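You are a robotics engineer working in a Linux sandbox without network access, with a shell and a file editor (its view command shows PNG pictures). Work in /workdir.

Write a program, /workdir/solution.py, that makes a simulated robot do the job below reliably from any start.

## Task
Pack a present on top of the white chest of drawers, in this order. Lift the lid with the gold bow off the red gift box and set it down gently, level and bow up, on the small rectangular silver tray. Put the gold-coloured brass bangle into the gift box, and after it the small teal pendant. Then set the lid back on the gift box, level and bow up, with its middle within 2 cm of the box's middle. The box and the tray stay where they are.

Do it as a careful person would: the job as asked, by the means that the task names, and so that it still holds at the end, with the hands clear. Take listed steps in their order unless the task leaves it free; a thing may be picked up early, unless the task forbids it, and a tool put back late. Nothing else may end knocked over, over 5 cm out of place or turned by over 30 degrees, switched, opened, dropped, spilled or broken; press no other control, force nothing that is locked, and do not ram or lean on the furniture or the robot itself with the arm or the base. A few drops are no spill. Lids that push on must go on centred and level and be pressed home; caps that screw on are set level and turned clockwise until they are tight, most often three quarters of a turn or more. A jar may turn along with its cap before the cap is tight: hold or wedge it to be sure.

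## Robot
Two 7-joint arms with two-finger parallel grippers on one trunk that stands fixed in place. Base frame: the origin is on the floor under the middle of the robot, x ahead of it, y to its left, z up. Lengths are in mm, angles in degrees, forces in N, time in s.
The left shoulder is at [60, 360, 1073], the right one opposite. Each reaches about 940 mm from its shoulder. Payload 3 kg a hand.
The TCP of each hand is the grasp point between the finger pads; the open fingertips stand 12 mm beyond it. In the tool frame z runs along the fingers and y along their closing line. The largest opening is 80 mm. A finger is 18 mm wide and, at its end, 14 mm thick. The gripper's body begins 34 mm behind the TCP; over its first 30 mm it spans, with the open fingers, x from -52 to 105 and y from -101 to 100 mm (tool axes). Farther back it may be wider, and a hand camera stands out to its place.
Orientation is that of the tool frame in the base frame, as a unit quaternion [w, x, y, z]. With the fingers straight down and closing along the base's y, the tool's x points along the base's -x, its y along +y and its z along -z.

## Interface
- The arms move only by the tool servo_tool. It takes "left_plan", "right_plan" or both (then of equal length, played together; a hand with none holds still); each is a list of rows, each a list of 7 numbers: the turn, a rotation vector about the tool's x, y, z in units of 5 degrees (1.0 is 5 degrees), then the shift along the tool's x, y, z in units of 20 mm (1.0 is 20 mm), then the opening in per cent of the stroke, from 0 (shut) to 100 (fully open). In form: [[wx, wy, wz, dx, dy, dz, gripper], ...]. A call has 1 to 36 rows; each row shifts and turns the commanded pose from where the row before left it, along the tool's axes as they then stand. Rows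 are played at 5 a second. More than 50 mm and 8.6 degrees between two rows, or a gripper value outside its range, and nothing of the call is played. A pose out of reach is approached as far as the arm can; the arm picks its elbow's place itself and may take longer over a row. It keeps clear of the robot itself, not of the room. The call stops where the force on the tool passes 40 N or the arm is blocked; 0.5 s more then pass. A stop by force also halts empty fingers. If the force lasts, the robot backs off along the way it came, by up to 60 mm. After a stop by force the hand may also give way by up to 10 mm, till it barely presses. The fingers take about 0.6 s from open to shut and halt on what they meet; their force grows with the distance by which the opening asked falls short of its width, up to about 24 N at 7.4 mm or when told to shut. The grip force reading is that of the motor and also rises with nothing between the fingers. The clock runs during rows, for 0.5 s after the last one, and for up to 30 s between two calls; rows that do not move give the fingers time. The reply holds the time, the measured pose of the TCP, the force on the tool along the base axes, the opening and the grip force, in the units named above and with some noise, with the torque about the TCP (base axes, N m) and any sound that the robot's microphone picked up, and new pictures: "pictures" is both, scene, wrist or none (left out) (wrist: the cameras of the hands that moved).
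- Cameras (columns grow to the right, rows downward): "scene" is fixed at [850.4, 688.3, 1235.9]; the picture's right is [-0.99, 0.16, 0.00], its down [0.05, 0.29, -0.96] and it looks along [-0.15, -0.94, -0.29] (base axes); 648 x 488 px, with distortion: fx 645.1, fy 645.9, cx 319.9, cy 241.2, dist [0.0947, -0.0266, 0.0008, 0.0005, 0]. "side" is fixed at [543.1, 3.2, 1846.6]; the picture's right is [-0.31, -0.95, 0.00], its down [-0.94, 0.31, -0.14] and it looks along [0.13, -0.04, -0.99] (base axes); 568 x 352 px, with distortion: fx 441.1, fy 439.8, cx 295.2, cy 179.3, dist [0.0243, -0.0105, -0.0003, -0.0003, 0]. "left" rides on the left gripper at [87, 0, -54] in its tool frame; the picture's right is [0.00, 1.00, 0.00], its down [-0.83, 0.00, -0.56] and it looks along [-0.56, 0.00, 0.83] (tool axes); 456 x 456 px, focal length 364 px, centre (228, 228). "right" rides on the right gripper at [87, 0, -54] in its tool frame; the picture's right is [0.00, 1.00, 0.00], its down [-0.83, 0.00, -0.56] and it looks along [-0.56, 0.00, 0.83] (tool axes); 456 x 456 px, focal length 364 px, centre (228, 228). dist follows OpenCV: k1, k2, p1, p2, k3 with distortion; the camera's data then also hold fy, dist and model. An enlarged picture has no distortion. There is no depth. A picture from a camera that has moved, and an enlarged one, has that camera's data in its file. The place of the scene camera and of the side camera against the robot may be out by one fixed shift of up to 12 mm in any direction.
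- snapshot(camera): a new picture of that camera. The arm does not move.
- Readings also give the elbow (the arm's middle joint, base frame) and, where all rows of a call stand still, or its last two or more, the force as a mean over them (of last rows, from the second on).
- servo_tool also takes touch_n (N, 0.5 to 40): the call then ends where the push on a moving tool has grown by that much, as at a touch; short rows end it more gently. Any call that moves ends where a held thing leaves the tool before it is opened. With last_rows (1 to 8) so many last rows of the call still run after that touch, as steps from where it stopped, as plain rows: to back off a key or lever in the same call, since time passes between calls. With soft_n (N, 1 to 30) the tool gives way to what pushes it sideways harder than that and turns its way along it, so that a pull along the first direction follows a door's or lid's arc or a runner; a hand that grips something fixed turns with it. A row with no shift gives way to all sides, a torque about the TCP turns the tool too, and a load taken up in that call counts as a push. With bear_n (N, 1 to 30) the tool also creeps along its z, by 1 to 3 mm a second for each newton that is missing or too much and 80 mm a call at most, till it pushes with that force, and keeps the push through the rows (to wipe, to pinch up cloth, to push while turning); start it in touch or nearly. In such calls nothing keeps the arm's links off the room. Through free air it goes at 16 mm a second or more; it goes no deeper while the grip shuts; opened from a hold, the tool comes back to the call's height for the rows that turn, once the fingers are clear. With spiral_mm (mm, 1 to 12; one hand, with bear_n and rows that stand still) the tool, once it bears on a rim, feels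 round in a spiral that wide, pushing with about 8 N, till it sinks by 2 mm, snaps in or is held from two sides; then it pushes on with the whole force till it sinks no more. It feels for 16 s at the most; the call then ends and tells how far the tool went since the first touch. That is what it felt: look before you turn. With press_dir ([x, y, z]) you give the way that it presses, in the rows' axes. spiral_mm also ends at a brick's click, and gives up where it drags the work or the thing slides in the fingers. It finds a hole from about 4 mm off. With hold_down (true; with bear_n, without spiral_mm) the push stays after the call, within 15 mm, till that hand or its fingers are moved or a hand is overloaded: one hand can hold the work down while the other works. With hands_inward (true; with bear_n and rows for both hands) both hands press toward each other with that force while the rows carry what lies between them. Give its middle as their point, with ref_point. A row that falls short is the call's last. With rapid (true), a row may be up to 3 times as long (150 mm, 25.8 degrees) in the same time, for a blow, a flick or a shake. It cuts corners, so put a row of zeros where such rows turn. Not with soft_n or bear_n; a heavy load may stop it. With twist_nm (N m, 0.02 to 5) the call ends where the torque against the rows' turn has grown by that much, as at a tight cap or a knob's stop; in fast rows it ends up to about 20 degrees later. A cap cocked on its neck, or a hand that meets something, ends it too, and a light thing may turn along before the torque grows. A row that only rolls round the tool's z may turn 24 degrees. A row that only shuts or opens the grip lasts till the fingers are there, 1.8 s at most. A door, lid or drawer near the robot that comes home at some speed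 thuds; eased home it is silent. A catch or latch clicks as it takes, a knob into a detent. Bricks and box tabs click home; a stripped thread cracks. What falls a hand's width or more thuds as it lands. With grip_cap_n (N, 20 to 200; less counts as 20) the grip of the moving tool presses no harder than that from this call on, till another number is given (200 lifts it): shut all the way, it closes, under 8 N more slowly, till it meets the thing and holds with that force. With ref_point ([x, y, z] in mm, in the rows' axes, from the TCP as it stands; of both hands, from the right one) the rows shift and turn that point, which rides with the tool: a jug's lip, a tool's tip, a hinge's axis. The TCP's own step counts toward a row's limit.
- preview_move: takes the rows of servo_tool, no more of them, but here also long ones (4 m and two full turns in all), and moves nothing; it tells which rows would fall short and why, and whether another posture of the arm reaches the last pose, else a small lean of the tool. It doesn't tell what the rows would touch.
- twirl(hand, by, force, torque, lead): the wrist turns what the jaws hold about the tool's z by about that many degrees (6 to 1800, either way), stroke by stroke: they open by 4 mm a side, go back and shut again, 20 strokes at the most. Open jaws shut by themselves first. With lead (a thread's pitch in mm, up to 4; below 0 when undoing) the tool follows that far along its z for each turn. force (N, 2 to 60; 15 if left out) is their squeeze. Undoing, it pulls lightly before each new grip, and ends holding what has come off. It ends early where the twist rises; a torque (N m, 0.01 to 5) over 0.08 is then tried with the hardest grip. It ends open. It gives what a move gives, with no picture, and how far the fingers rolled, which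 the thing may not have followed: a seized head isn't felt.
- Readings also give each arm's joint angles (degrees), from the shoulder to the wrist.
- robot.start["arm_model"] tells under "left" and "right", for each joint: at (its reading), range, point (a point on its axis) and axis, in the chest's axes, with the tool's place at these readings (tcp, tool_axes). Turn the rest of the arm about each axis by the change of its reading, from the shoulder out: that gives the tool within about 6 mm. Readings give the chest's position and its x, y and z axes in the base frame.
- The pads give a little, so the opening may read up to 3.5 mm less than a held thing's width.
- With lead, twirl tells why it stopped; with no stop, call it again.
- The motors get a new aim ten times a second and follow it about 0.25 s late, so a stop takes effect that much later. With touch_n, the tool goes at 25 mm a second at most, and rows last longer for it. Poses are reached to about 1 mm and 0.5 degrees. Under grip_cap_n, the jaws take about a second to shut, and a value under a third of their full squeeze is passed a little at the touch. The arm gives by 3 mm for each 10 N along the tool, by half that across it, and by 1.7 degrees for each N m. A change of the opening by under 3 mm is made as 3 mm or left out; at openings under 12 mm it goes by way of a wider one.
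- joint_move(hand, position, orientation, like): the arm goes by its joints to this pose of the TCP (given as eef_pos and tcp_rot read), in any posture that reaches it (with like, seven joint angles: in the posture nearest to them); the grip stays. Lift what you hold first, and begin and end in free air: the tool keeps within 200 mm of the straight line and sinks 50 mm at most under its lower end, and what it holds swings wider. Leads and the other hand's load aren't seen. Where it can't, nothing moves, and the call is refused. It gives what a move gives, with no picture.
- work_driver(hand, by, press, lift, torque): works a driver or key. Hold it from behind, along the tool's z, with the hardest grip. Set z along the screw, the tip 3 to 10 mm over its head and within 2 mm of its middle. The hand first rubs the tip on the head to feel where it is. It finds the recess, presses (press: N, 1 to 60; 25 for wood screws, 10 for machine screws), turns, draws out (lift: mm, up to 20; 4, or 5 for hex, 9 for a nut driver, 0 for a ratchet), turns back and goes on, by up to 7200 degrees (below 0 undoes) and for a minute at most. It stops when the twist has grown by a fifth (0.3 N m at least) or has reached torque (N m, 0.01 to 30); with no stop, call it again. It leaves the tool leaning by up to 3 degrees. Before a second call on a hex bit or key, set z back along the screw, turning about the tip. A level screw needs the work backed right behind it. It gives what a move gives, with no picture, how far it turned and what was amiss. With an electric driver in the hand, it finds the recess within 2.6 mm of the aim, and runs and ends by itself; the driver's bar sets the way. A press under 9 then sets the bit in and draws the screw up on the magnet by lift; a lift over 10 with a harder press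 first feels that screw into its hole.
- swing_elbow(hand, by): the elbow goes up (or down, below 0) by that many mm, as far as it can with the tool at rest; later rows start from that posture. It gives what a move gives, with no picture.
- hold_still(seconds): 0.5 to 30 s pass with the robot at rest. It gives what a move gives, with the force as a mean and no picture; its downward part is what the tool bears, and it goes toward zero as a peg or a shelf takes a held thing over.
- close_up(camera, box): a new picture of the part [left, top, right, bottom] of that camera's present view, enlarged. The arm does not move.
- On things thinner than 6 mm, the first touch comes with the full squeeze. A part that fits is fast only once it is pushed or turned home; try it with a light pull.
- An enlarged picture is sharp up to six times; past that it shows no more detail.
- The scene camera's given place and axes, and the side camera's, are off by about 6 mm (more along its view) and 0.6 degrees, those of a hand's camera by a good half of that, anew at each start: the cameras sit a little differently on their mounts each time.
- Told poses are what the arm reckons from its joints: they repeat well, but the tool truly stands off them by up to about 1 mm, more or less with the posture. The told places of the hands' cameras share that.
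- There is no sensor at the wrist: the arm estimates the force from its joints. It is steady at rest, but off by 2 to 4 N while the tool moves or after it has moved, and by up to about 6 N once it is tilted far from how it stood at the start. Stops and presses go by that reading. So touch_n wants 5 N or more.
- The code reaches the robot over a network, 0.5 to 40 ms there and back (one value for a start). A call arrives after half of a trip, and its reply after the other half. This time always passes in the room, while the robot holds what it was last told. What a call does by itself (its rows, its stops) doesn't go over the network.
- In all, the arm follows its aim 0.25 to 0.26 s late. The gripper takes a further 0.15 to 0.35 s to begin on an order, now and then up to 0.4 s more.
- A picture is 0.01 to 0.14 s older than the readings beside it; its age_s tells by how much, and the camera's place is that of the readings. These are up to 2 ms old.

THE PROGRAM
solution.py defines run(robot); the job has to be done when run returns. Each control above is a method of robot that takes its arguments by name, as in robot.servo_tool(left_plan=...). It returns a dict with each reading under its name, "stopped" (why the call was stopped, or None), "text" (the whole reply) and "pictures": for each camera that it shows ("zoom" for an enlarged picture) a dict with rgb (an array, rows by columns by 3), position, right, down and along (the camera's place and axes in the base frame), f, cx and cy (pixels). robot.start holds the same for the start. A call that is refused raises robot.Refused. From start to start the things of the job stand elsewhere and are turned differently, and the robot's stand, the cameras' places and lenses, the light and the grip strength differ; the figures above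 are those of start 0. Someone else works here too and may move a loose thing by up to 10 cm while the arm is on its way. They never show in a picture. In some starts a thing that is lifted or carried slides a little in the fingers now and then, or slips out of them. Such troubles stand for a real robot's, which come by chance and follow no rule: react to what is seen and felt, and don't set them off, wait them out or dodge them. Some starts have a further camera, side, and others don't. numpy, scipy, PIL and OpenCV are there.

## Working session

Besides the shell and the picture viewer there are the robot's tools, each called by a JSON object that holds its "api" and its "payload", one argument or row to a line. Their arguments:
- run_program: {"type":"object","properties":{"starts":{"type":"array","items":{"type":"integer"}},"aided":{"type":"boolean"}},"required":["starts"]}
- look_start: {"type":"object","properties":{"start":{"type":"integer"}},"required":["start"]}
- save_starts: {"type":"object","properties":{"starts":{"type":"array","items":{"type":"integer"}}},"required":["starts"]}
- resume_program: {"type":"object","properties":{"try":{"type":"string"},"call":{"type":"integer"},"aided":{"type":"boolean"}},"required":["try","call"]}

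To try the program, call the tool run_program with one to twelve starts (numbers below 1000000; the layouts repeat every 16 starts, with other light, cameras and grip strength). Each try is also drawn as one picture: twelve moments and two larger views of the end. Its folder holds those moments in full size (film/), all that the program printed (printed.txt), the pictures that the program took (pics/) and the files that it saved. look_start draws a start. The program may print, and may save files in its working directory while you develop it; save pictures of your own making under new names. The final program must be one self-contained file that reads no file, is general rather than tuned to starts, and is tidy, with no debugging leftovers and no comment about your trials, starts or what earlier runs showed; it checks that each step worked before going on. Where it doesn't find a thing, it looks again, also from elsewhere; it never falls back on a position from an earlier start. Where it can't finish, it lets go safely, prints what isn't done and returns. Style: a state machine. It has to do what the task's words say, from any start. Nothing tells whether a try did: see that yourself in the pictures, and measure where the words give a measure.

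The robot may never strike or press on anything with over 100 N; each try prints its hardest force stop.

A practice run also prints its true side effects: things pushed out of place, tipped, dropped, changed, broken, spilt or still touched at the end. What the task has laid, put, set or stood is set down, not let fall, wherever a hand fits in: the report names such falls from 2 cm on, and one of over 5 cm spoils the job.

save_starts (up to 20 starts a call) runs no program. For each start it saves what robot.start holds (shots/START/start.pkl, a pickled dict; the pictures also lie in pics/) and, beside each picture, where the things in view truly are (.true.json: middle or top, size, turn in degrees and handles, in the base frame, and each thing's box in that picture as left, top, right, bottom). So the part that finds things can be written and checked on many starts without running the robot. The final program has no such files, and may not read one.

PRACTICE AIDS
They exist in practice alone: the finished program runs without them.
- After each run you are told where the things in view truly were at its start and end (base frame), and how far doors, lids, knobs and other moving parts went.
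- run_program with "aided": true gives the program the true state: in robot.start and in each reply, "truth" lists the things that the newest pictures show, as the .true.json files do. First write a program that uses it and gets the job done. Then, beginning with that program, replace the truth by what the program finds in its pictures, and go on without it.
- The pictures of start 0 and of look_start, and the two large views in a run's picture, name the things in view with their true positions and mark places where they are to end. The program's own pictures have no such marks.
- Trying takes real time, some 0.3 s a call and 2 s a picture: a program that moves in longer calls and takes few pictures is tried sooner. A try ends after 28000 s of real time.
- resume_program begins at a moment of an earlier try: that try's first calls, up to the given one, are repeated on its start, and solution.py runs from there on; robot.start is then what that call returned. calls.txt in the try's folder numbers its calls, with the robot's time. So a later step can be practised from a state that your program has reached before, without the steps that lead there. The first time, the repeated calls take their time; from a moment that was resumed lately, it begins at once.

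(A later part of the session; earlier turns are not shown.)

```bash
cd /workdir && cat src/b_see.py
```

```text
# ---------------------------------------------------------------- pictures

CELL = 2.0
PLAN_X, PLAN_Y = np.arange(460.0, 1140.0, CELL), np.arange(-640.0, 640.0, CELL)
MOUNT = Pose([87.0, 0.0, -54.0], np.array([[0, 1, 0], [-0.8271, 0, -0.5621], [-0.5621, 0, 0.8271]]).T)


def ramp(values, low, high):
    return np.clip((values - low) / (high - low), 0, 1).astype(np.float32)


def sample(image, uv):
    """The image's values at the pixels uv, which have the shape (rows, columns, 2)."""
    return cv2.remap(image, uv.astype(np.float32), None, cv2.INTER_LINEAR, borderMode=cv2.BORDER_CONSTANT)


def blank(image, uv, border):
    """Clears the convex hull of the pixels uv, and a border round it."""
    hull = cv2.convexHull(np.round(np.clip(uv, -5000, 5000)).astype(np.int32))
    cv2.fillConvexPoly(image, hull, 0)
    cv2.polylines(image, [hull], True, 0, 2 * border + 1)


class View:
    """A hand camera's picture. Each colour has a mask from 0 to 1 and a shade that is linear in light."""

    def __init__(self, picture, tool, opening, mount=MOUNT):
        self.tool, self.opening = tool, opening
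        self.f, self.centre = picture["f"], np.array([picture["cx"], picture["cy"]]) - 0.5
        rgb = cv2.GaussianBlur(np.asarray(picture["rgb"], np.float32), (0, 0), 0.7)
        r, g, b = cv2.split(rgb / self._white(rgb))
        high, low = np.maximum(np.maximum(r, g), b), np.minimum(np.minimum(r, g), b)
        self.light = (r + g + b) / 3
        red = ramp((r - np.maximum(g, b)) / (r + 0.05), 0.25, 0.55)
        gold = ramp((np.minimum(r, g) - b) / (g + 0.05), 0.12, 0.42)
        teal = ramp((g - r - np.maximum(b - 1.25 * g, 0)) / (g + 0.05), 0.12, 0.4)
        dark = 1 - ramp(self.light, 0.3, 0.6)
        self.mask = {"red": red, "gold": gold, "teal": teal, "dark": dark,
                     "rim": ramp((r - g) / (r + 0.05), 0.05, 0.45) * (1 - gold),
                     "wrap": ramp((r - b) / (r + 0.05), 0.2, 0.55), "ribbon": gold,
                     "thing": np.maximum(ramp((high - low) / (high + 0.05), 0.15, 0.35),
                                         1 - ramp(self.light, 0.3, 0.5))}
        self.shade = {"rim": r - g, "gold": r - b, "wrap": r - b, "ribbon": g - b, "teal": g - r, "dark": -self.light}
        self.aim(mount)

    @staticmethod
    def _white(rgb):
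        """The colour of the white top: the usual colour of the light, nearly grey pixels."""
        pixels = rgb[::4, ::4].reshape(-1, 3)
        grey = pixels[pixels.min(1) >= 0.62 * pixels.max(1)]
        grey = grey if len(grey) > 200 else pixels
        light = grey.sum(1)
        return np.maximum(np.median(grey[light >= 0.6 * np.percentile(light, 90)], 0), 1)

    def aim(self, mount):
        """Sets the camera on this mount and marks the pixels that the fingers leave free."""
        self.camera = self.tool @ mount
        self.free = np.ones(self.light.shape, np.float32)
        inner = self.opening / 2
        tip = corners((-FINGER_HALF, FINGER_HALF), (inner, inner + FINGER_THICK), (PAD_BACK, FINGER_TIP))
        root = np.vstack([corners((-10, 10), (inner + 8, inner + FINGER_THICK), (PAD_BACK,)),
                          corners((-12, 12), (inner + 10, inner + 27), (-22, -34))])
        for part, side in product((tip, root), (1, -1)):
            blank(self.free, self.project(self.tool(part * [1, side, 1])), 3)

    def without(self, points):
        """This view with the convex body round the points out of sight."""
        view = copy(self)
        view.free = self.free.copy()
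        blank(view.free, self.project(points), 3)
        return view

    def project(self, points, camera=None):
        camera = camera or self.camera
        local = (points - camera.p) @ camera.R
        return self.centre + self.f * local[..., :2] / np.maximum(local[..., 2:], 1.0)

    def plan_to_picture(self, z):
        """The homography from (column, row) of the plan at height z to the picture."""
        lens = np.array([[self.f, 0, self.centre[0]], [0, self.f, self.centre[1]], [0, 0, 1]])
        origin = np.array([PLAN_X[0], PLAN_Y[0], z]) - self.camera.p
        return lens @ self.camera.R.T @ np.column_stack([[0, CELL, 0], [CELL, 0, 0], origin])

    def plan(self, image, z):
        """An image of this view as it lies on the level plane at height z: rows are x, columns y."""
        scale = CELL * self.f / max(self.camera.p[2] - z, 1.0)
        if scale > 2.2 and image.dtype == np.float32:
            image = cv2.GaussianBlur(image, (0, 0), min(0.35 * scale, 4.0))
        return cv2.warpPerspective(image, self.plan_to_picture(z), (len(PLAN_Y), len(PLAN_X)),
                                   flags=cv2.INTER_LINEAR | cv2.WARP_INVERSE_MAP)

    def values(self, image, points):
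        """An image's values at those of the points that are in sight."""
        uv = self.project(points)[None]
        return sample(image, uv)[sample(self.free, uv) > 0.9]


# ---------------------------------------------------------------- fitting outlines to edges

class Edge(namedtuple("Edge", "points normals colour")):
    """Points of a body at which a colour ends, with the picture's directions that lead out of it."""

    def where(self, keep):
        return Edge(self.points[keep], self.normals[keep], self.colour)


def outline(vertices, uv, colour, spacing=5.0, hole=False):
    """Points on the outline of a convex body whose vertices lie at uv, with normals away from colour."""
    ring = cv2.convexHull(uv.astype(np.float32), returnPoints=False).ravel()
    ring = np.append(ring, ring[0])
    sides = np.diff(uv[ring], axis=0)
    run = np.concatenate([[0], np.cumsum(np.linalg.norm(sides, axis=1))])
    at = np.linspace(0, run[-1], int(np.clip(run[-1] / spacing, 24, 160)), endpoint=False) + 1e-3
    k = np.searchsorted(run, at) - 1
    length = (run[k + 1] - run[k])[:, None]
    points = vertices[ring[k]] + (vertices[ring[k + 1]] - vertices[ring[k]]) * (at - run[k])[:, None] / length
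    normals = sides[k, ::-1] * [1, -1] / length
    return Edge(points, -normals if hole else normals, colour)


def find_edges(view, colour, uv, normals, reach):
    """How far along each normal the colour ends, and whether it clearly does."""
    t = np.arange(-reach - 3, reach + 3.1, 0.5)
    line = uv[:, None] + t[:, None] * normals[:, None]
    mask, shade = sample(view.mask[colour], line), sample(view.shade[colour], line)
    drop = (mask[:, :-6] - mask[:, 6:]) * (sample(view.free, line)[:, 3:-3] > 0.9)
    best = 3 + np.argmax((drop * np.exp(-0.5 * (t[3:-3] / (reach + 1)) ** 2))[:, 3:-3], 1)
    rows = np.arange(len(uv))[:, None]
    near = best[:, None] + 3 + np.arange(-4, 5)
    slope = np.maximum(shade[rows, near - 1] - shade[rows, near + 1], 1e-4) ** 2
    return (slope * t[near]).sum(1) / slope.sum(1), drop[rows[:, 0], best] > 0.22


def nudged(pose, step):
    return Pose(pose.p + step[:3], turn(step[3:]) @ pose.R)


def fit_pose(pose, views, edges_of, project, spread, reaches):
    """Moves pose until its edges lie on those in the views; spread tells how far it is likely to be off.

    Gives the pose, the share of the edge points in sight that agree with it, and the share in sight.
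    """
    first, spread = pose, np.array(spread, float)
    agreed = in_sight = 0.0
    for reach in reaches:
        rows, gaps, seen, most = [], [], 0, 0.0
        for view in views:
            count = total = 0
            for edge in edges_of(view, pose):
                uv = project(view, pose, edge.points)
                free = sample(view.free, uv[None])[0] > 0.9 if len(uv) else np.zeros(0, bool)
                total, count = total + len(uv), count + free.sum()
                if not free.any():
                    continue
                points, normals, uv = edge.points[free], edge.normals[free], uv[free]
                gap, clear = find_edges(view, edge.colour, uv, normals, reach)
                slopes = [((project(view, nudged(pose, 0.1 * unit), points) - uv) * normals).sum(1) / 0.1
                          for unit in np.eye(6)]
                rows.append(np.array(slopes).T[clear])
                gaps.append(gap[clear])
            seen, most = seen + count, max(most, count / max(total, 1))
        if sum(map(len, gaps)) < 12:
            return pose, 0.0, most
        J, gap = np.vstack(rows), np.concatenate(gaps)
        drift = np.concatenate([pose.p - first.p, turn_of(pose.R @ first.R.T)])
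        step, scale = np.zeros(6), max(0.6, reach / 4)
        for _ in range(6):
            weight = 0.25 / scale ** 2 / (1 + ((gap - J @ step) / scale) ** 2)
            step = np.linalg.solve(J.T @ (J * weight[:, None]) + np.diag(spread ** -2),
                                   J.T @ (weight * gap) - drift / spread ** 2)
        pose = nudged(pose, step)
        agreed, in_sight = float(np.sum(np.abs(gap - J @ step) < 1.5) / seen), most
    return pose, agreed, in_sight


def pad_edges(view, mount):
    """The outlines of both dark finger pads but for their grooved inner faces."""
    edges = []
    for side in (1, -1):
        inner = view.opening / 2
        pad = np.array([(x, side * y, z) for x, z in PAD_PROFILE for y in (inner, inner + PAD_THICK)])
        edge = outline(pad, view.project(pad, mount), "dark", 3.0)
        edges.append(edge.where(np.abs(edge.points[:, 1]) > inner + 2))
    return edges


def calibrate(views):
    """Finds where a hand's camera truly sits from the finger pads in its pictures."""
    def contrast(mount, edges):
        total = 0.0
        for view, edge in edges:
            uv = view.project(edge.points, mount)
            sides = sample(view.mask["dark"], np.stack([uv - 3 * edge.normals, uv + 3 * edge.normals]))
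            total += np.sum(sides[0] - sides[1])
        return total

    for view in views:
        view.free[:] = 1
    edges = [(view, edge) for view in views for edge in pad_edges(view, MOUNT)]
    shifts = np.arange(-9, 9.1, 1.5)
    rough = max((MOUNT.moved(MOUNT.R @ shift) for shift in product(shifts, shifts, shifts[::2])),
                key=lambda mount: contrast(mount, edges))
    mount, agreed, _ = fit_pose(rough, views, pad_edges, lambda view, m, points: view.project(points, m),
                                (4, 4, 4, 0.1, 0.1, 0.1), (6, 4, 3, 2))
    mount = mount if agreed > 0.3 else MOUNT
    for view in views:
        view.aim(mount)
    return mount


# ---------------------------------------------------------------- the things' looks

def rounded_square(half, radius, z):
    arc = circle(radius, z, 16)
    centres = [(1, 1), (-1, 1), (-1, -1), (1, -1)]
    return np.vstack([arc[np.arange(4 * k, 4 * k + 5) % 16] + np.array([*centre, 0]) * (half - radius)
                      for k, centre in enumerate(centres)])


LID_SHAPE = np.vstack([rounded_square(LID_HALF, LID_ROUND, 0.0)] + [
    rounded_square(LID_HALF - inset, LID_ROUND - inset, LID_HEIGHT - drop)
    for inset, drop in (LID_BEVEL * (1 - toward(angle)[:2]) for angle in (0, 22, 45, 67, 90))])
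RIBBON = corners((-RIBBON_HALF, RIBBON_HALF), (-40, 40), (LID_HEIGHT + 0.4,))
LOOPS = np.array([(along * x, y, z) for along in (1, -1) for y in (-9.5, 9.5) for x, z in
                  ((30, KNOT_TOP + 1), (46, 46), (46, LID_HEIGHT))]) @ turn(UP * LOOP_TURN).T
LID_FACE = corners(np.linspace(-36, 36, 9), np.linspace(-36, 36, 9), (LID_HEIGHT,))
LOOP_RIMS = np.array([(along * x, y, z) for along in (1, -1) for y in (-7, 7) for x, z in
                      ((24, 50.5), (29, 51), (34, 50), (39, 47.5), (43, 44))]) @ turn(UP * LOOP_TURN).T
BOX_SHAPE = np.vstack([rounded_square(BOX_HALF, 2.5, z) for z in (0.0, BOX_HEIGHT - 0.5)])
BOX_MOUTH = rounded_square(BOX_INSIDE, 0.5, BOX_HEIGHT)
RING_SHAPE = np.vstack([circle(RING_OUTSIDE - 1.2 * u * u, RING_HEIGHT * (1 + u) / 2)
                        for u in (-1, -0.5, 0, 0.5, 1)])
EYE = circle(3.2, DISC_HEIGHT / 2, 12) + [EYE_REACH - 4.2, 0, 0]
DISC_SHAPE = np.vstack([circle(DISC_RADIUS, z, 32) for z in (0.0, DISC_HEIGHT)])
DISC_FACE = circle(FACE_RADIUS, DISC_HEIGHT - 1, 32)


def lid_edges(view, pose):
    return [outline(LID_SHAPE, view.project(pose(LID_SHAPE)), "wrap")]


def within(uv, others):
    """Which of the pixels uv lie in the convex hull of the others."""
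    hull = cv2.convexHull(others.astype(np.float32))
    return np.array([cv2.pointPolygonTest(hull, (float(u), float(v)), False) > 0 for u, v in uv], bool)


def held_lid_edges(view, pose):
    """The red parts of the lid's outline and the ribbon's edges, where the bow's loops don't hide them."""
    body = outline(LID_SHAPE, view.project(pose(LID_SHAPE)), "rim")
    ribbon = outline(RIBBON, view.project(pose(RIBBON)), "ribbon")
    edges = body.where(np.abs(body.points[:, 0]) > RIBBON_HALF + 2), ribbon.where(np.abs(ribbon.points[:, 1]) < 39.5)
    return [edge.where(~within(view.project(pose(edge.points)), view.project(pose(LOOPS)))) for edge in edges]


def box_edges(view, pose):
    return [outline(BOX_SHAPE, view.project(pose(BOX_SHAPE)), "rim"),
            outline(BOX_MOUTH, view.project(pose(BOX_MOUTH)), "rim", hole=True)]


def bangle_edges(view, pose):
    """The outer outline, and the hole: what the two inner rims leave open of each other."""
    edges = [outline(RING_SHAPE, view.project(pose(RING_SHAPE)), "gold", 4.0)]
    rims = [circle(RING_INSIDE, z) for z in (0.0, RING_HEIGHT)]
    for rim, other in (rims, rims[::-1]):
        edge = outline(rim, view.project(pose(rim)), "gold", 4.0, hole=True)
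        edges.append(edge.where(within(view.project(pose(edge.points)), view.project(pose(other)))))
    return edges


def pendant_edges(view, pose):
    return [outline(DISC_FACE, view.project(pose(DISC_FACE)), "teal", 3.0)]


def pendant_back_edges(view, pose):
    return [outline(DISC_SHAPE, view.project(pose(DISC_SHAPE)), "gold", 3.0)]


def band(inner, outer):
    """A ring-shaped kernel for the plan."""
    r = np.arange(-int(outer / CELL), int(outer / CELL) + 1) * CELL
    radius = np.hypot(*np.meshgrid(r, r))
    return ((radius >= inner) & (radius <= outer)).astype(np.float32)


# cues: (colour, kernel, weight), which add up to a rough score on the plan at each of the heights over
# the top; tests: (colour, points, least share, most share); spread: how far a rough pose may be off.
Looks = namedtuple("Looks", "edges cues least face heights yaws tests spread")
LOOSE, LEVEL, LYING = (10, 10, 10, 8, 8, 15), (10, 10, 6, 0.02, 0.02, 15), (10, 10, 0.4, 0.02, 0.02, 15)
LOOKS = {
    "lid": Looks(lid_edges, [("red", band(20, 44), 1.0), ("gold", band(0, 12), 0.4)], 0.6, LID_HEIGHT,
                 (LID_SEAT, 28.0), (0, 22, 45, 67), [("wrap", LID_FACE, 0.5, 1)], LOOSE),
    "box": Looks(box_edges, [("rim", band(38, 54), 4.0), ("red", band(0, 32), -4.0)], 0.2, BOX_HEIGHT - 4,
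                 (0.0,), (0, 15, 30, 45, 60, 75), [("red", circle(25, BOX_HEIGHT), 0, 0.3)], LYING),
    "bangle": Looks(bangle_edges, [("gold", band(29, 36), 1.5), ("gold", band(0, 22), -1.0),
                                   ("gold", band(42, 48), -1.0)], 0.25, RING_HEIGHT / 2,
                    (0.0, 14.0, 30.0), (0,), [], LOOSE),
    "pendant": Looks(pendant_edges, [("teal", band(0, 10), 1.0), ("teal", band(16, 22), -2.0)], 0.4, DISC_HEIGHT,
                     (0.0, 30.0), (0,), [("teal", circle(7, DISC_HEIGHT), 0.4, 1)], LEVEL),
    "pendant's back": Looks(pendant_back_edges, [("gold", band(0, 11), 1.0), ("gold", band(17, 23), -2.0)], 0.5,
                            DISC_HEIGHT, (0.0,), (0,), [("gold", circle(7, DISC_HEIGHT), 0.5, 1),
                                                        ("gold", circle(19, DISC_HEIGHT), 0, 0.25)], LYING),
}


def fit_thing(edges, pose, views, spread, reaches=(12, 8, 5, 3, 2, 2)):
    return fit_pose(pose, views, edges, lambda view, at, points: view.project(at(points)), spread, reaches)


def colour_share(views, colour, points):
    """How much of a colour there is at the points in sight, and how many they are."""
    values = np.concatenate([view.values(view.mask[colour], points) for view in views])
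    return float(values.sum()) / max(len(values), 1), len(values)


def mean_under(image, free, kernel):
    """The mean of image under the kernel where enough of that is in sight."""
    kernel = (kernel / kernel.sum()).astype(np.float32)
    seen = cv2.filter2D(free, -1, kernel, borderType=cv2.BORDER_CONSTANT)
    return cv2.filter2D(image * free, -1, kernel, borderType=cv2.BORDER_CONSTANT) / np.maximum(seen, 0.6)


def guesses(name, views, allowed):
    """Rough places of a thing, best first."""
    looks, found = LOOKS[name], []
    for view, height in product(views, looks.heights):
        z = TOP + height + looks.face
        free = view.plan(view.free, z)
        score = allowed * sum(weight * mean_under(view.plan(view.mask[colour], z), free, kernel)
                              for colour, kernel, weight in looks.cues)
        for _ in range(2):
            i, j = np.unravel_index(np.argmax(score), score.shape)
            if score[i, j] > looks.least:
                found.append((score[i, j], np.array([PLAN_X[i], PLAN_Y[j], TOP + height])))
            cv2.circle(score, (int(j), int(i)), 20, 0, -1)
    places = []
    for _, place in sorted(found, key=lambda item: -item[0]):
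        if all(np.linalg.norm(place - other) > 12 for other in places):
            places.append(place)
    return places[:5]


def looks_right(name, pose, views):
    return (-12 < pose.p[2] - TOP < 60 and pose.tilt < 60
            and all(least <= colour_share(views, colour, pose(points))[0] <= most
                    for colour, points, least, most in LOOKS[name].tests))


def turned_to_fit(name, pose, views):
    """Turns the lid's x axis along its loops, and the pendant's toward its eye."""
    if name == "lid":
        across = pose @ level(0, 0, 0, 90)
        (gold, count), (gold_across, count_across) = (colour_share(views, "gold", option(LOOP_RIMS))
                                                      for option in (pose, across))
        return across if gold_across > gold and count_across > 0.75 * count else pose
    if name == "pendant":
        return max((pose @ level(0, 0, 0, angle) for angle in range(0, 360, 5)),
                   key=lambda option: sum(view.values(view.shade["gold"], option(EYE)).sum() for view in views))
    return pose


def starts_for(name, views, allowed, hint):
    if hint:
        yield hint
    for place in guesses(name, views, allowed):
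        yield from (level(*place, yaw) for yaw in LOOKS[name].yaws)


def find_thing(name, views, allowed, rest_at, hint=None):
    """The pose of a thing in the views, or None. It is taken to lie level at the height that rest_at gives
    for its place, unless the views speak against that."""
    looks, best, best_share = LOOKS[name], None, 0.45
    for start in starts_for(name, views, allowed, hint):
        pose, share, in_sight = fit_thing(looks.edges, start, views, looks.spread)
        rest = rest_at(pose.p)
        flat, flat_share, _ = fit_thing(looks.edges, level(*pose.p[:2], rest, pose.yaw), views, LYING, (5, 3, 2, 2))
        benefit = 0.25 if abs(rest - pose.p[2]) < 6 and pose.tilt < 6 else 0.05
        if flat_share > share - benefit and abs(flat.p[2] - rest) < 4:
            pose, share = flat.at_height(rest), max(share, flat_share)
        if share > best_share and in_sight > 0.3 and looks_right(name, pose, views):
            best, best_share = pose, share
            if share > 0.7:
                break
    return best


TRAY_RIM_LEVEL = TOP + TRAY_HEIGHT - 2


def tray_cues(view):
    """Plans at the height of the tray's rim: where the view sees, and where it shows sharp lines or colour."""
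    flat = np.log(view.plan(view.light, TRAY_RIM_LEVEL) + 0.1)
    free = cv2.erode(view.plan(view.free, TRAY_RIM_LEVEL), np.ones((3, 3)))
    busy = ramp(np.hypot(cv2.Sobel(flat, -1, 1, 0), cv2.Sobel(flat, -1, 0, 1)), 0.15, 0.9)
    colour = np.maximum(view.plan(view.mask["wrap"], TRAY_RIM_LEVEL), ramp(-flat, 0.95, 1.3))
    return np.array([free, free * busy, free * colour])


def tray_is_gone(pose, view):
    """Whether the view shows that the tray's rim is no longer where this pose has it."""
    free, busy, _ = tray_cues(view)
    points = corners(np.arange(-62, 63, 4), np.arange(-42, 43, 4), (0,))
    rim = pose(points[np.any(np.abs(points[:, :2]) == np.subtract(TRAY_HALF, 3), 1)])
    uv = ((rim[:, 1::-1] - [PLAN_Y[0], PLAN_X[0]]) / CELL)[None]
    in_sight = sample(cv2.erode(free, np.ones((5, 5))), uv) > 0.9
    return in_sight.mean() > 0.15 and sample(cv2.dilate(busy, np.ones((5, 5))), uv)[in_sight].mean() < 0.55


def find_tray(views, allowed):
    """The tray: a rounded rectangle of its size with a busy rim and no colour inside."""
    margin = 44
    window = tuple(slice(max(k.min() - margin, 0), k.max() + margin) for k in np.nonzero(allowed))
    seen, busy, colour = (cue[window] for cue in sum(map(tray_cues, views)))
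    busy, colour, free = busy / np.maximum(seen, 1), colour / np.maximum(seen, 1), np.minimum(seen, 1)
    r = np.arange(-margin, margin + 1) * CELL
    x, y = np.meshgrid(r, r, indexing="ij")
    best, best_score = None, 0.25
    for yaw in range(0, 180, 4):
        c, s, _ = toward(yaw)
        u, v = np.abs(c * x + s * y) - TRAY_HALF[0], np.abs(c * y - s * x) - TRAY_HALF[1]
        ends, sides, edge = (np.abs(u + 3) < 4) & (v < -6), (np.abs(v + 3) < 4) & (u < -6), np.maximum(u, v)
        score = allowed[window] * (np.minimum(mean_under(busy, free, ends), mean_under(busy, free, sides))
                                   - mean_under(busy, free, np.abs(edge - 9) < 3)
                                   - mean_under(colour, free, edge < -14))
        i, j = np.unravel_index(np.argmax(score), score.shape)
        if score[i, j] > best_score:
            best, best_score = level(PLAN_X[window[0]][i], PLAN_Y[window[1]][j], TOP, yaw), score[i, j]
    return best
```

```bash
cd /workdir && cat build.sh rec.py t22.py st.sh tr.sh ev.py; ls runs | tail -15
```

```text
#!/bin/bash
cd /workdir
if [ "$1" = final ]; then cat src/*.py > solution.py; else cat src/*.py rec.py > solution.py; fi
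python3 -m py_compile solution.py && wc -l solution.py


import builtins as _b, traceback as _tb, time as _t
_LOG = open("trace.txt", "w")


def _note(*a):
    _b.print(*a, file=_LOG, flush=True)


def print(*a):
    _note("PRINT", *a)
    _b.print(*a)


class _Recorder:
    def __init__(self, robot):
        self._r, self.start, self.Refused = robot, robot.start, robot.Refused
        self.log = [("start", {}, robot.start)]

    def __getattr__(self, name):
        def call(**kw):
            reply = getattr(self._r, name)(**kw)
            self.log.append((name, kw, reply))
            h = kw.get("hand") or ("left" if "left_plan" in kw else "right")
            _note("      #%d %s t=%.0f n=%d %s op %.1f F%s q%s %s%s" % (
                len(self.log) - 1, h[0], reply["time_s"], len(kw.get(h + "_plan", "")), reply[h + "_eef_pos"], reply[h + "_opening"],
                [round(x) for x in reply[h + "_ft_force"]], [round(x) for x in reply[h + "_joint angles"]],
                "PIC " if reply.get("pictures") else "", "STOP " + reply["stopped"] if reply["stopped"] else ""))
            if reply.get("truth") and reply.get("pictures"):
                _note("        truth", [(t["name"].split()[-1], t.get("centre"), t.get("yaw"), t.get("foot_top_z")) for t in reply["truth"]
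                                 if t["name"] in ("box lid", "gift box", "brass bangle", "teal resin pendant")])
            return reply
        return call


def _wrap(cls, name, after):
    f = getattr(cls, name)

    def g(self, *a, **k):
        if after is None:
            _note("STATE", name, self.step)
        r = f(self, *a, **k)
        if after:
            _note("   ", name, after(self, a, r))
        return r
    setattr(cls, name, g)


for _n in "survey choose approach draw_nearer grasp carry set_down check set_aside recover search finish give_up".split():
    _wrap(Packer, _n, None)
_fits = []
_fit0 = fit_thing


def fit_thing(*a):
    r = _fit0(*a)
    _fits.append(r)
    return r


def _last(n=2):
    out = "nfit %d " % len(_fits) + " | ".join("%s %.2f %.2f" % f for f in _fits[-n:])
    _fits.clear()
    return out


_wrap(Scene, "locate", lambda s, a, r: "%s -> %s   %s" % (a[0], r, _last()))
_wrap(Packer, "still_held", lambda s, a, r: "%s held %s   %s" % (r, s.held.p.round(1), _last()))
_bt = best_transfer


def best_transfer(scene, hands, name, *a):
    r = _bt(scene, hands, name, *a)
    t = r and scene.poses[name] @ r.grip
    _note("    plan", name, r and "%s score %.0f lean %.0f head %.0f" % (r.hand.name, r.score, 180 - t.tilt, wrap(tool_heading(t))))
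    return r


def run(robot):
    import pickle
    r = _Recorder(robot)
    resumed = robot.start["time_s"] > 5
    if resumed:
        _note("resumed", list(robot.start))
        z = [[0, 0, 0, 0, 0, 0, 100]]
        r.start = {**robot.start, **robot.servo_tool(left_plan=z, right_plan=z, pictures="wrist")}
        if "arm_model" not in r.start:
            r.start["arm_model"] = pickle.load(open("/workdir/runs/014_start52/log.pkl", "rb"))[0][2]["arm_model"]
        r.log[0] = ("start", {}, r.start)
    p = Packer(r)
    if resumed:
        for h in p.hands:
            h.easy_posture = h.joints
        p.unfold = p.survey
    try:
        p.run()
    except Exception:
        _note(_tb.format_exc())
        raise
    finally:
        pickle.dump(r.log, open("log.pkl", "wb"))
from replay import *
import sys
ns,P,log=replay('runs/017_start78',int(sys.argv[1]),stop_at='carry')
globals().update(ns)
sc=P.scene; h=P.hand; print(h.name,h.joints,P.held.p,sc.poses['box'],apart(sc.poses['box'].p,h.arm.shoulder))
sp=Space(sc,33,touched_at('box'),('bangle',P.held))
for short in (0,12,24):
  out=[]
  for seat,c in seats(sc,'bangle','box'):
    t=seat.moved(UP*short)@P.held.inverse(); ask=wrap(tool_heading(t)-heading_of(t.p-h.arm.shoulder))
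    if abs(ask)<14:
        r=[]
        q=h.joints
        for p in (t.moved(UP*(44-short)),t):
            q=h.arm.solve(q,p) if q is not None else None
            r.append('None' if q is None else 'q4 %.0f sl %.0f cl %.0f'%(q[3],h.arm.slack(q),sp.clearance(h.arm,q,p)))
        print(short,'%.0f lean %.0f'%(ask,180-t.tilt),r)
#!/bin/bash
# one line of states
for d in "$@"; do echo "== $d $(grep '^      #' $d/trace.txt | tail -1 | awk '{print $1,$3}')"; grep -E '^(STATE|PRINT|Trace|[A-Za-z]*Error)' $d/trace.txt | sed -E 's/STATE //; s/ ([0-9])$/\1/; s/PRINT (.*)/[\1]/' | cut -c1-110 | tr '\n' ' ' | sed -E 's/choose[0-9] approach([0-9]) grasp[0-9] carry[0-9] set_down[0-9] check[0-9]/OK\1/g'; echo; done
#!/bin/bash
# short trace
for d in "$@"; do echo "== $d"; grep -v '^      #' $d/trace.txt | grep -v '^        truth' | sed -E 's/ +nfit [0-9]+.* ([0-9.]+ [0-9.]+)$/ (\1)/; s/STATE //' | cut -c1-150; done
import pickle,sys,numpy as np
# truth timeline: print changes of things between pictures
for run in sys.argv[1:]:
    L=pickle.load(open(run+'/log.pkl','rb')); last={}; print('==',run)
    for i,(n,kw,r) in enumerate(L):
        out=[]
        for t in r.get('truth',[]) if r.get('pictures') else []:
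            if 'centre' in t and 'yaw' in t and 'cabinet' not in t['name'] and 'drawer' not in t['name']:
                k=t['name'].split()[-1]; s=(*t['centre'],t['yaw'],t.get('tilt',0))
                if k in last and (np.abs(np.subtract(s[:3],last[k][:3])).max()>1.5 or abs((s[3]-last[k][3]+180)%360-180)>1.5 or abs(s[4]-last[k][4])>1.5): out.append('%s %s'%(k,[int(x) for x in s])); last[k]=s
                last.setdefault(k,s)
        if out: print(i,'; '.join(out))
014_start52
014_start53
014_start55
015_start52
016_start52
017_start64
017_start65
017_start67
017_start70
017_start71
017_start72
017_start73
017_start76
017_start78
017_start79
```

```bash
cd /workdir && ./st.sh runs/017_start65 runs/017_start78; grep -n "STATE\|STOP\|still_held\|locate\|PRINT" runs/017_start65/trace.txt | tail -75 | cut -c1-200
```

```text
== runs/017_start65 #214 t=356
survey0 OK0 choose0 approach1 draw_nearer1 OK1 OK2 choose2 approach3 grasp3 carry3 set_down3 [Setback: the lid stopped short of its seat] recover3 carry3 set_down3 [Setback: the lid stopped short of its seat] recover3 carry3 set_down3 [Setback: the lid stopped short of its seat] recover3 carry3 set_down3 [Setback: the lid stopped short of its seat] recover3 carry3 set_down3 [Setback: the lid stopped short of its seat] recover3 carry3 set_aside3 survey3 OK3 choose3 finish3 [The present is packed.] 
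== runs/017_start78 #246 t=660
survey0 OK0 choose0 approach1 grasp1 carry1 set_aside1 survey1 choose1 approach1 grasp1 carry1 set_aside1 survey1 choose1 approach1 choose1 approach1 choose1 approach1 grasp1 carry1 set_aside1 survey1 choose1 approach1 draw_nearer1 choose1 approach1 choose1 approach1 draw_nearer1 choose1 approach1 choose1 approach1 grasp1 carry1 set_aside1 survey1 choose1 give_up1 [Not done: the bangle into the box; the pendant into the box; the lid onto the box] 
239:      #127 r t=226 n=36 [903.6, -75.5, 942.7] op 15.1 F[0, 1, 1] q[29, 62, -17, 57, -7, 25, -148] STOP stopped in row 12 (right hand): the force on the tool changed by as much as was asked; the co
240:PRINT Setback: the lid stopped short of its seat
241:STATE recover 3
244:    still_held True held [-30.9   0.3  42.2]   nfit 1 [907.9, -77.3, 890.6] yaw -0.2 tilt 0.7 0.99 0.42
246:STATE carry 3
250:    still_held True held [-31.    0.4  42.1]   nfit 1 [812.9, -76.4, 907.6] yaw 0.0 tilt 0.4 1.00 0.44
251:    locate box -> [907.9, -76.8, 860.0] yaw 0.1 tilt 0.0   nfit 2 [907.9, -76.8, 860.7] yaw 0.1 tilt 0.0 0.96 0.79 | [907.9, -76.8, 860.7] yaw 0.1 tilt 0.0 0.95 0.79
252:    locate bangle -> [910.2, -75.0, 864.0] yaw -7.7 tilt 0.0   nfit 2 [909.8, -75.0, 864.9] yaw -6.9 tilt 0.8 0.97 1.00 | [910.2, -75.0, 864.1] yaw -6.2 tilt 0.0 0.95 1.00
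253:    locate pendant -> [909.2, -74.3, 864.0] yaw -128.1 tilt 0.0   nfit 2 [908.3, -74.4, 866.7] yaw -129.7 tilt 0.0 1.00 1.00 | [909.2, -74.3, 864.1] yaw -133.1 tilt 0.0 1.00 1.00
254:STATE set_down 3
258:    still_held True held [-33.1  -0.   44. ]   nfit 1 [909.0, -76.4, 905.7] yaw -0.4 tilt 0.7 1.00 0.46
260:      #135 r t=236 n=36 [905.1, -76.4, 945.6] op 15.1 F[-1, 1, 1] q[28, 61, -15, 57, -7, 24, -149] STOP stopped in row 11 (right hand): the force on the tool changed by as much as was asked; the c
261:PRINT Setback: the lid stopped short of its seat
262:STATE recover 3
265:    still_held True held [-33.2   0.3  44. ]   nfit 1 [909.3, -76.6, 891.1] yaw 0.0 tilt 0.7 0.99 0.43
267:STATE carry 3
271:    still_held True held [-33.2   0.2  44. ]   nfit 1 [812.1, -76.8, 908.8] yaw 0.3 tilt 0.1 1.00 0.47
272:    locate box -> [907.9, -76.6, 860.0] yaw 0.2 tilt 0.0   nfit 2 [907.9, -76.6, 860.7] yaw 0.2 tilt 0.0 0.99 0.80 | [907.9, -76.6, 860.7] yaw 0.2 tilt 0.0 0.99 0.80
273:    locate bangle -> [910.2, -74.8, 864.0] yaw -7.7 tilt 0.0   nfit 2 [909.8, -74.8, 865.1] yaw -2.6 tilt 0.8 0.98 1.00 | [910.2, -74.8, 864.2] yaw 2.0 tilt 0.0 0.94 1.00
274:    locate pendant -> [909.3, -74.1, 864.0] yaw -127.6 tilt 0.0   nfit 2 [908.4, -74.2, 866.5] yaw -127.5 tilt 0.0 1.00 1.00 | [909.3, -74.1, 864.1] yaw -127.6 tilt 0.0 1.00 1.00
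275:STATE set_down 3
279:    still_held True held [-33.2   0.2  44.1]   nfit 1 [907.3, -76.7, 907.5] yaw 0.3 tilt 0.4 1.00 0.46
281:      #143 r t=246 n=36 [902.7, -76.0, 947.1] op 15.1 F[-1, 1, 4] q[28, 60, -14, 59, -9, 23, -148] STOP stopped in row 10 (right hand): the force on the tool changed by as much as was asked; the c
282:PRINT Setback: the lid stopped short of its seat
283:STATE recover 3
286:    still_held True held [-33.1   0.1  44.1]   nfit 1 [907.0, -75.8, 892.4] yaw 0.3 tilt 0.4 1.00 0.43
288:STATE carry 3
292:    still_held True held [-33.2   0.2  44.1]   nfit 1 [814.6, -76.5, 908.2] yaw -0.2 tilt 0.3 1.00 0.47
293:    locate box -> [908.4, -76.6, 860.0] yaw 0.2 tilt 0.0   nfit 2 [908.4, -76.6, 860.4] yaw 0.2 tilt 0.0 0.92 0.73 | [908.4, -76.6, 860.4] yaw 0.2 tilt 0.0 0.92 0.73
294:    locate bangle -> [910.2, -74.9, 864.0] yaw -7.7 tilt 0.0   nfit 2 [909.7, -74.9, 865.2] yaw -6.7 tilt 1.0 0.98 0.96 | [910.2, -74.9, 864.2] yaw -2.1 tilt 0.0 0.94 0.96
295:    locate pendant -> [909.3, -74.2, 864.0] yaw -126.4 tilt 0.0   nfit 2 [908.4, -74.2, 866.8] yaw -125.5 tilt 0.0 1.00 1.00 | [909.3, -74.2, 864.1] yaw -126.4 tilt 0.0 1.00 1.00
296:STATE set_down 3
300:    still_held True held [-33.1   0.1  44.1]   nfit 1 [910.5, -76.1, 908.2] yaw 0.3 tilt 0.4 1.00 0.46
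302:      #151 r t=256 n=36 [906.0, -76.1, 947.0] op 15.1 F[-1, 0, 2] q[27, 61, -14, 57, -10, 25, -148] STOP stopped in row 10 (right hand): the force on the tool changed by as much as was asked; the 
303:PRINT Setback: the lid stopped short of its seat
304:STATE recover 3
307:    still_held True held [-33.2  -0.1  44. ]   nfit 1 [910.2, -76.3, 892.1] yaw 0.4 tilt 0.3 1.00 0.43
309:STATE carry 3
313:    still_held True held [-33.2   0.   43.9]   nfit 1 [811.7, -76.6, 907.4] yaw 0.1 tilt 0.7 1.00 0.49
314:    locate box -> [907.7, -76.2, 860.0] yaw 0.2 tilt 0.0   nfit 2 [907.7, -76.2, 860.6] yaw 0.2 tilt 0.0 0.81 0.80 | [907.7, -76.2, 860.6] yaw 0.2 tilt 0.0 0.81 0.80
315:    locate bangle -> [910.2, -74.5, 864.0] yaw -7.7 tilt 0.0   nfit 2 [909.9, -74.4, 864.9] yaw -5.3 tilt 0.6 0.97 1.00 | [910.2, -74.5, 864.1] yaw -3.2 tilt 0.0 0.97 1.00
316:    locate pendant -> [909.3, -73.8, 864.0] yaw -125.9 tilt 0.0   nfit 2 [908.2, -73.8, 867.1] yaw -127.1 tilt 0.0 1.00 1.00 | [909.3, -73.8, 864.1] yaw -125.9 tilt 0.0 1.00 1.00
317:STATE set_down 3
321:    still_held True held [-33.3  -0.1  44. ]   nfit 1 [905.4, -75.8, 908.2] yaw 0.3 tilt 0.7 1.00 0.46
323:      #159 r t=267 n=36 [901.4, -76.0, 946.8] op 15.1 F[-1, 1, 3] q[27, 60, -14, 60, -12, 22, -146] STOP stopped in row 11 (right hand): the force on the tool changed by as much as was asked; the 
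324:PRINT Setback: the lid stopped short of its seat
325:STATE recover 3
328:    still_held True held [-33.2  -0.1  44.1]   nfit 1 [906.4, -75.9, 891.9] yaw 0.4 tilt 0.5 1.00 0.43
330:STATE carry 3
331:STATE set_aside 3
335:      #165 r t=280 n=36 [643.3, 71.6, 924.2] op 15.1 F[-2, 1, 2] q[49, 34, -18, 112, -29, -7, -141] STOP stopped in row 28 (right hand): the force on the tool changed by as much as was asked; the 
338:STATE survey 3
364:    locate box -> [909.7, -76.1, 860.0] yaw -0.0 tilt 0.0   nfit 50 [861.6, -76.4, 860.1] yaw 89.6 tilt 0.0 0.14 1.00 | [862.0, -76.7, 860.1] yaw 90.8 tilt 0.0 0.15 1.00
365:    locate bangle -> [910.7, -74.2, 864.0] yaw -7.7 tilt 0.0   nfit 2 [910.1, -74.2, 865.0] yaw -8.1 tilt 1.6 0.80 1.00 | [910.7, -74.2, 864.2] yaw -13.2 tilt 0.0 0.81 1.00
366:    locate pendant -> [909.8, -73.6, 864.0] yaw -127.1 tilt 0.0   nfit 2 [909.8, -73.6, 863.9] yaw -126.6 tilt 0.0 1.00 1.00 | [909.8, -73.6, 864.0] yaw -127.1 tilt 0.0 1.00 1.00
367:    locate lid -> [648.4, 73.7, 869.0] yaw 29.2 tilt 0.0   nfit 2 [648.1, 74.3, 870.0] yaw 29.1 tilt 2.2 0.91 1.00 | [648.4, 73.7, 869.1] yaw 29.2 tilt 0.0 0.89 1.00
368:STATE choose 3
370:STATE approach 3
375:    locate lid -> [647.6, 73.9, 869.0] yaw 29.0 tilt 0.0   nfit 2 [647.5, 74.0, 869.7] yaw 29.0 tilt 0.4 0.82 0.99 | [647.6, 73.9, 869.5] yaw 29.0 tilt 0.0 0.79 0.99
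380:    locate lid -> [647.8, 73.9, 869.0] yaw 29.2 tilt 0.0   nfit 2 [648.0, 73.5, 869.4] yaw 29.0 tilt 2.2 0.82 0.45 | [647.8, 73.9, 869.2] yaw 29.2 tilt 0.0 0.81 0.45
381:STATE grasp 3
388:    still_held True held [-28.7   0.2  39.8]   nfit 1 [648.3, 73.1, 889.2] yaw 28.0 tilt 0.7 0.92 0.47
389:STATE carry 3
394:    still_held True held [-28.8   0.1  39.9]   nfit 1 [814.6, -84.7, 908.2] yaw -0.3 tilt 0.2 1.00 0.47
395:    locate box -> [907.9, -76.4, 860.0] yaw 0.3 tilt 0.0   nfit 2 [907.9, -76.4, 860.8] yaw 0.3 tilt 0.0 1.00 0.82 | [907.9, -76.4, 860.8] yaw 0.3 tilt 0.0 1.00 0.82
396:    locate bangle -> [910.1, -74.7, 864.0] yaw -7.7 tilt 0.0   nfit 2 [909.7, -74.6, 865.2] yaw -7.7 tilt 1.1 0.97 1.00 | [910.1, -74.7, 864.2] yaw -7.9 tilt 0.0 0.95 1.00
397:    locate pendant -> [909.2, -73.9, 864.0] yaw -129.0 tilt 0.0   nfit 2 [908.4, -74.0, 866.7] yaw -128.2 tilt 0.0 1.00 1.00 | [909.2, -73.9, 864.1] yaw -129.0 tilt 0.0 1.00 1.00
398:STATE set_down 3
402:    still_held True held [-28.8   0.1  39.9]   nfit 1 [907.7, -77.0, 908.9] yaw -0.0 tilt 0.1 1.00 0.43
404:      #204 r t=343 n=36 [906.1, -75.7, 915.2] op 17.3 F[-2, 0, 3] q[29, 66, -18, 55, 6, 24, -163] STOP stopped in row 30 (right hand): the force on the tool changed by as much as was asked; the co
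407:STATE check 3
412:    locate lid -> [908.5, -75.6, 866.0] yaw -0.4 tilt 0.0   nfit 2 [908.6, -75.7, 866.0] yaw -0.4 tilt 0.3 0.78 0.90 | [908.5, -75.6, 866.0] yaw -0.4 tilt 0.0 0.78 0.90
413:STATE choose 3
414:STATE finish 3
420:PRINT The present is packed.
```

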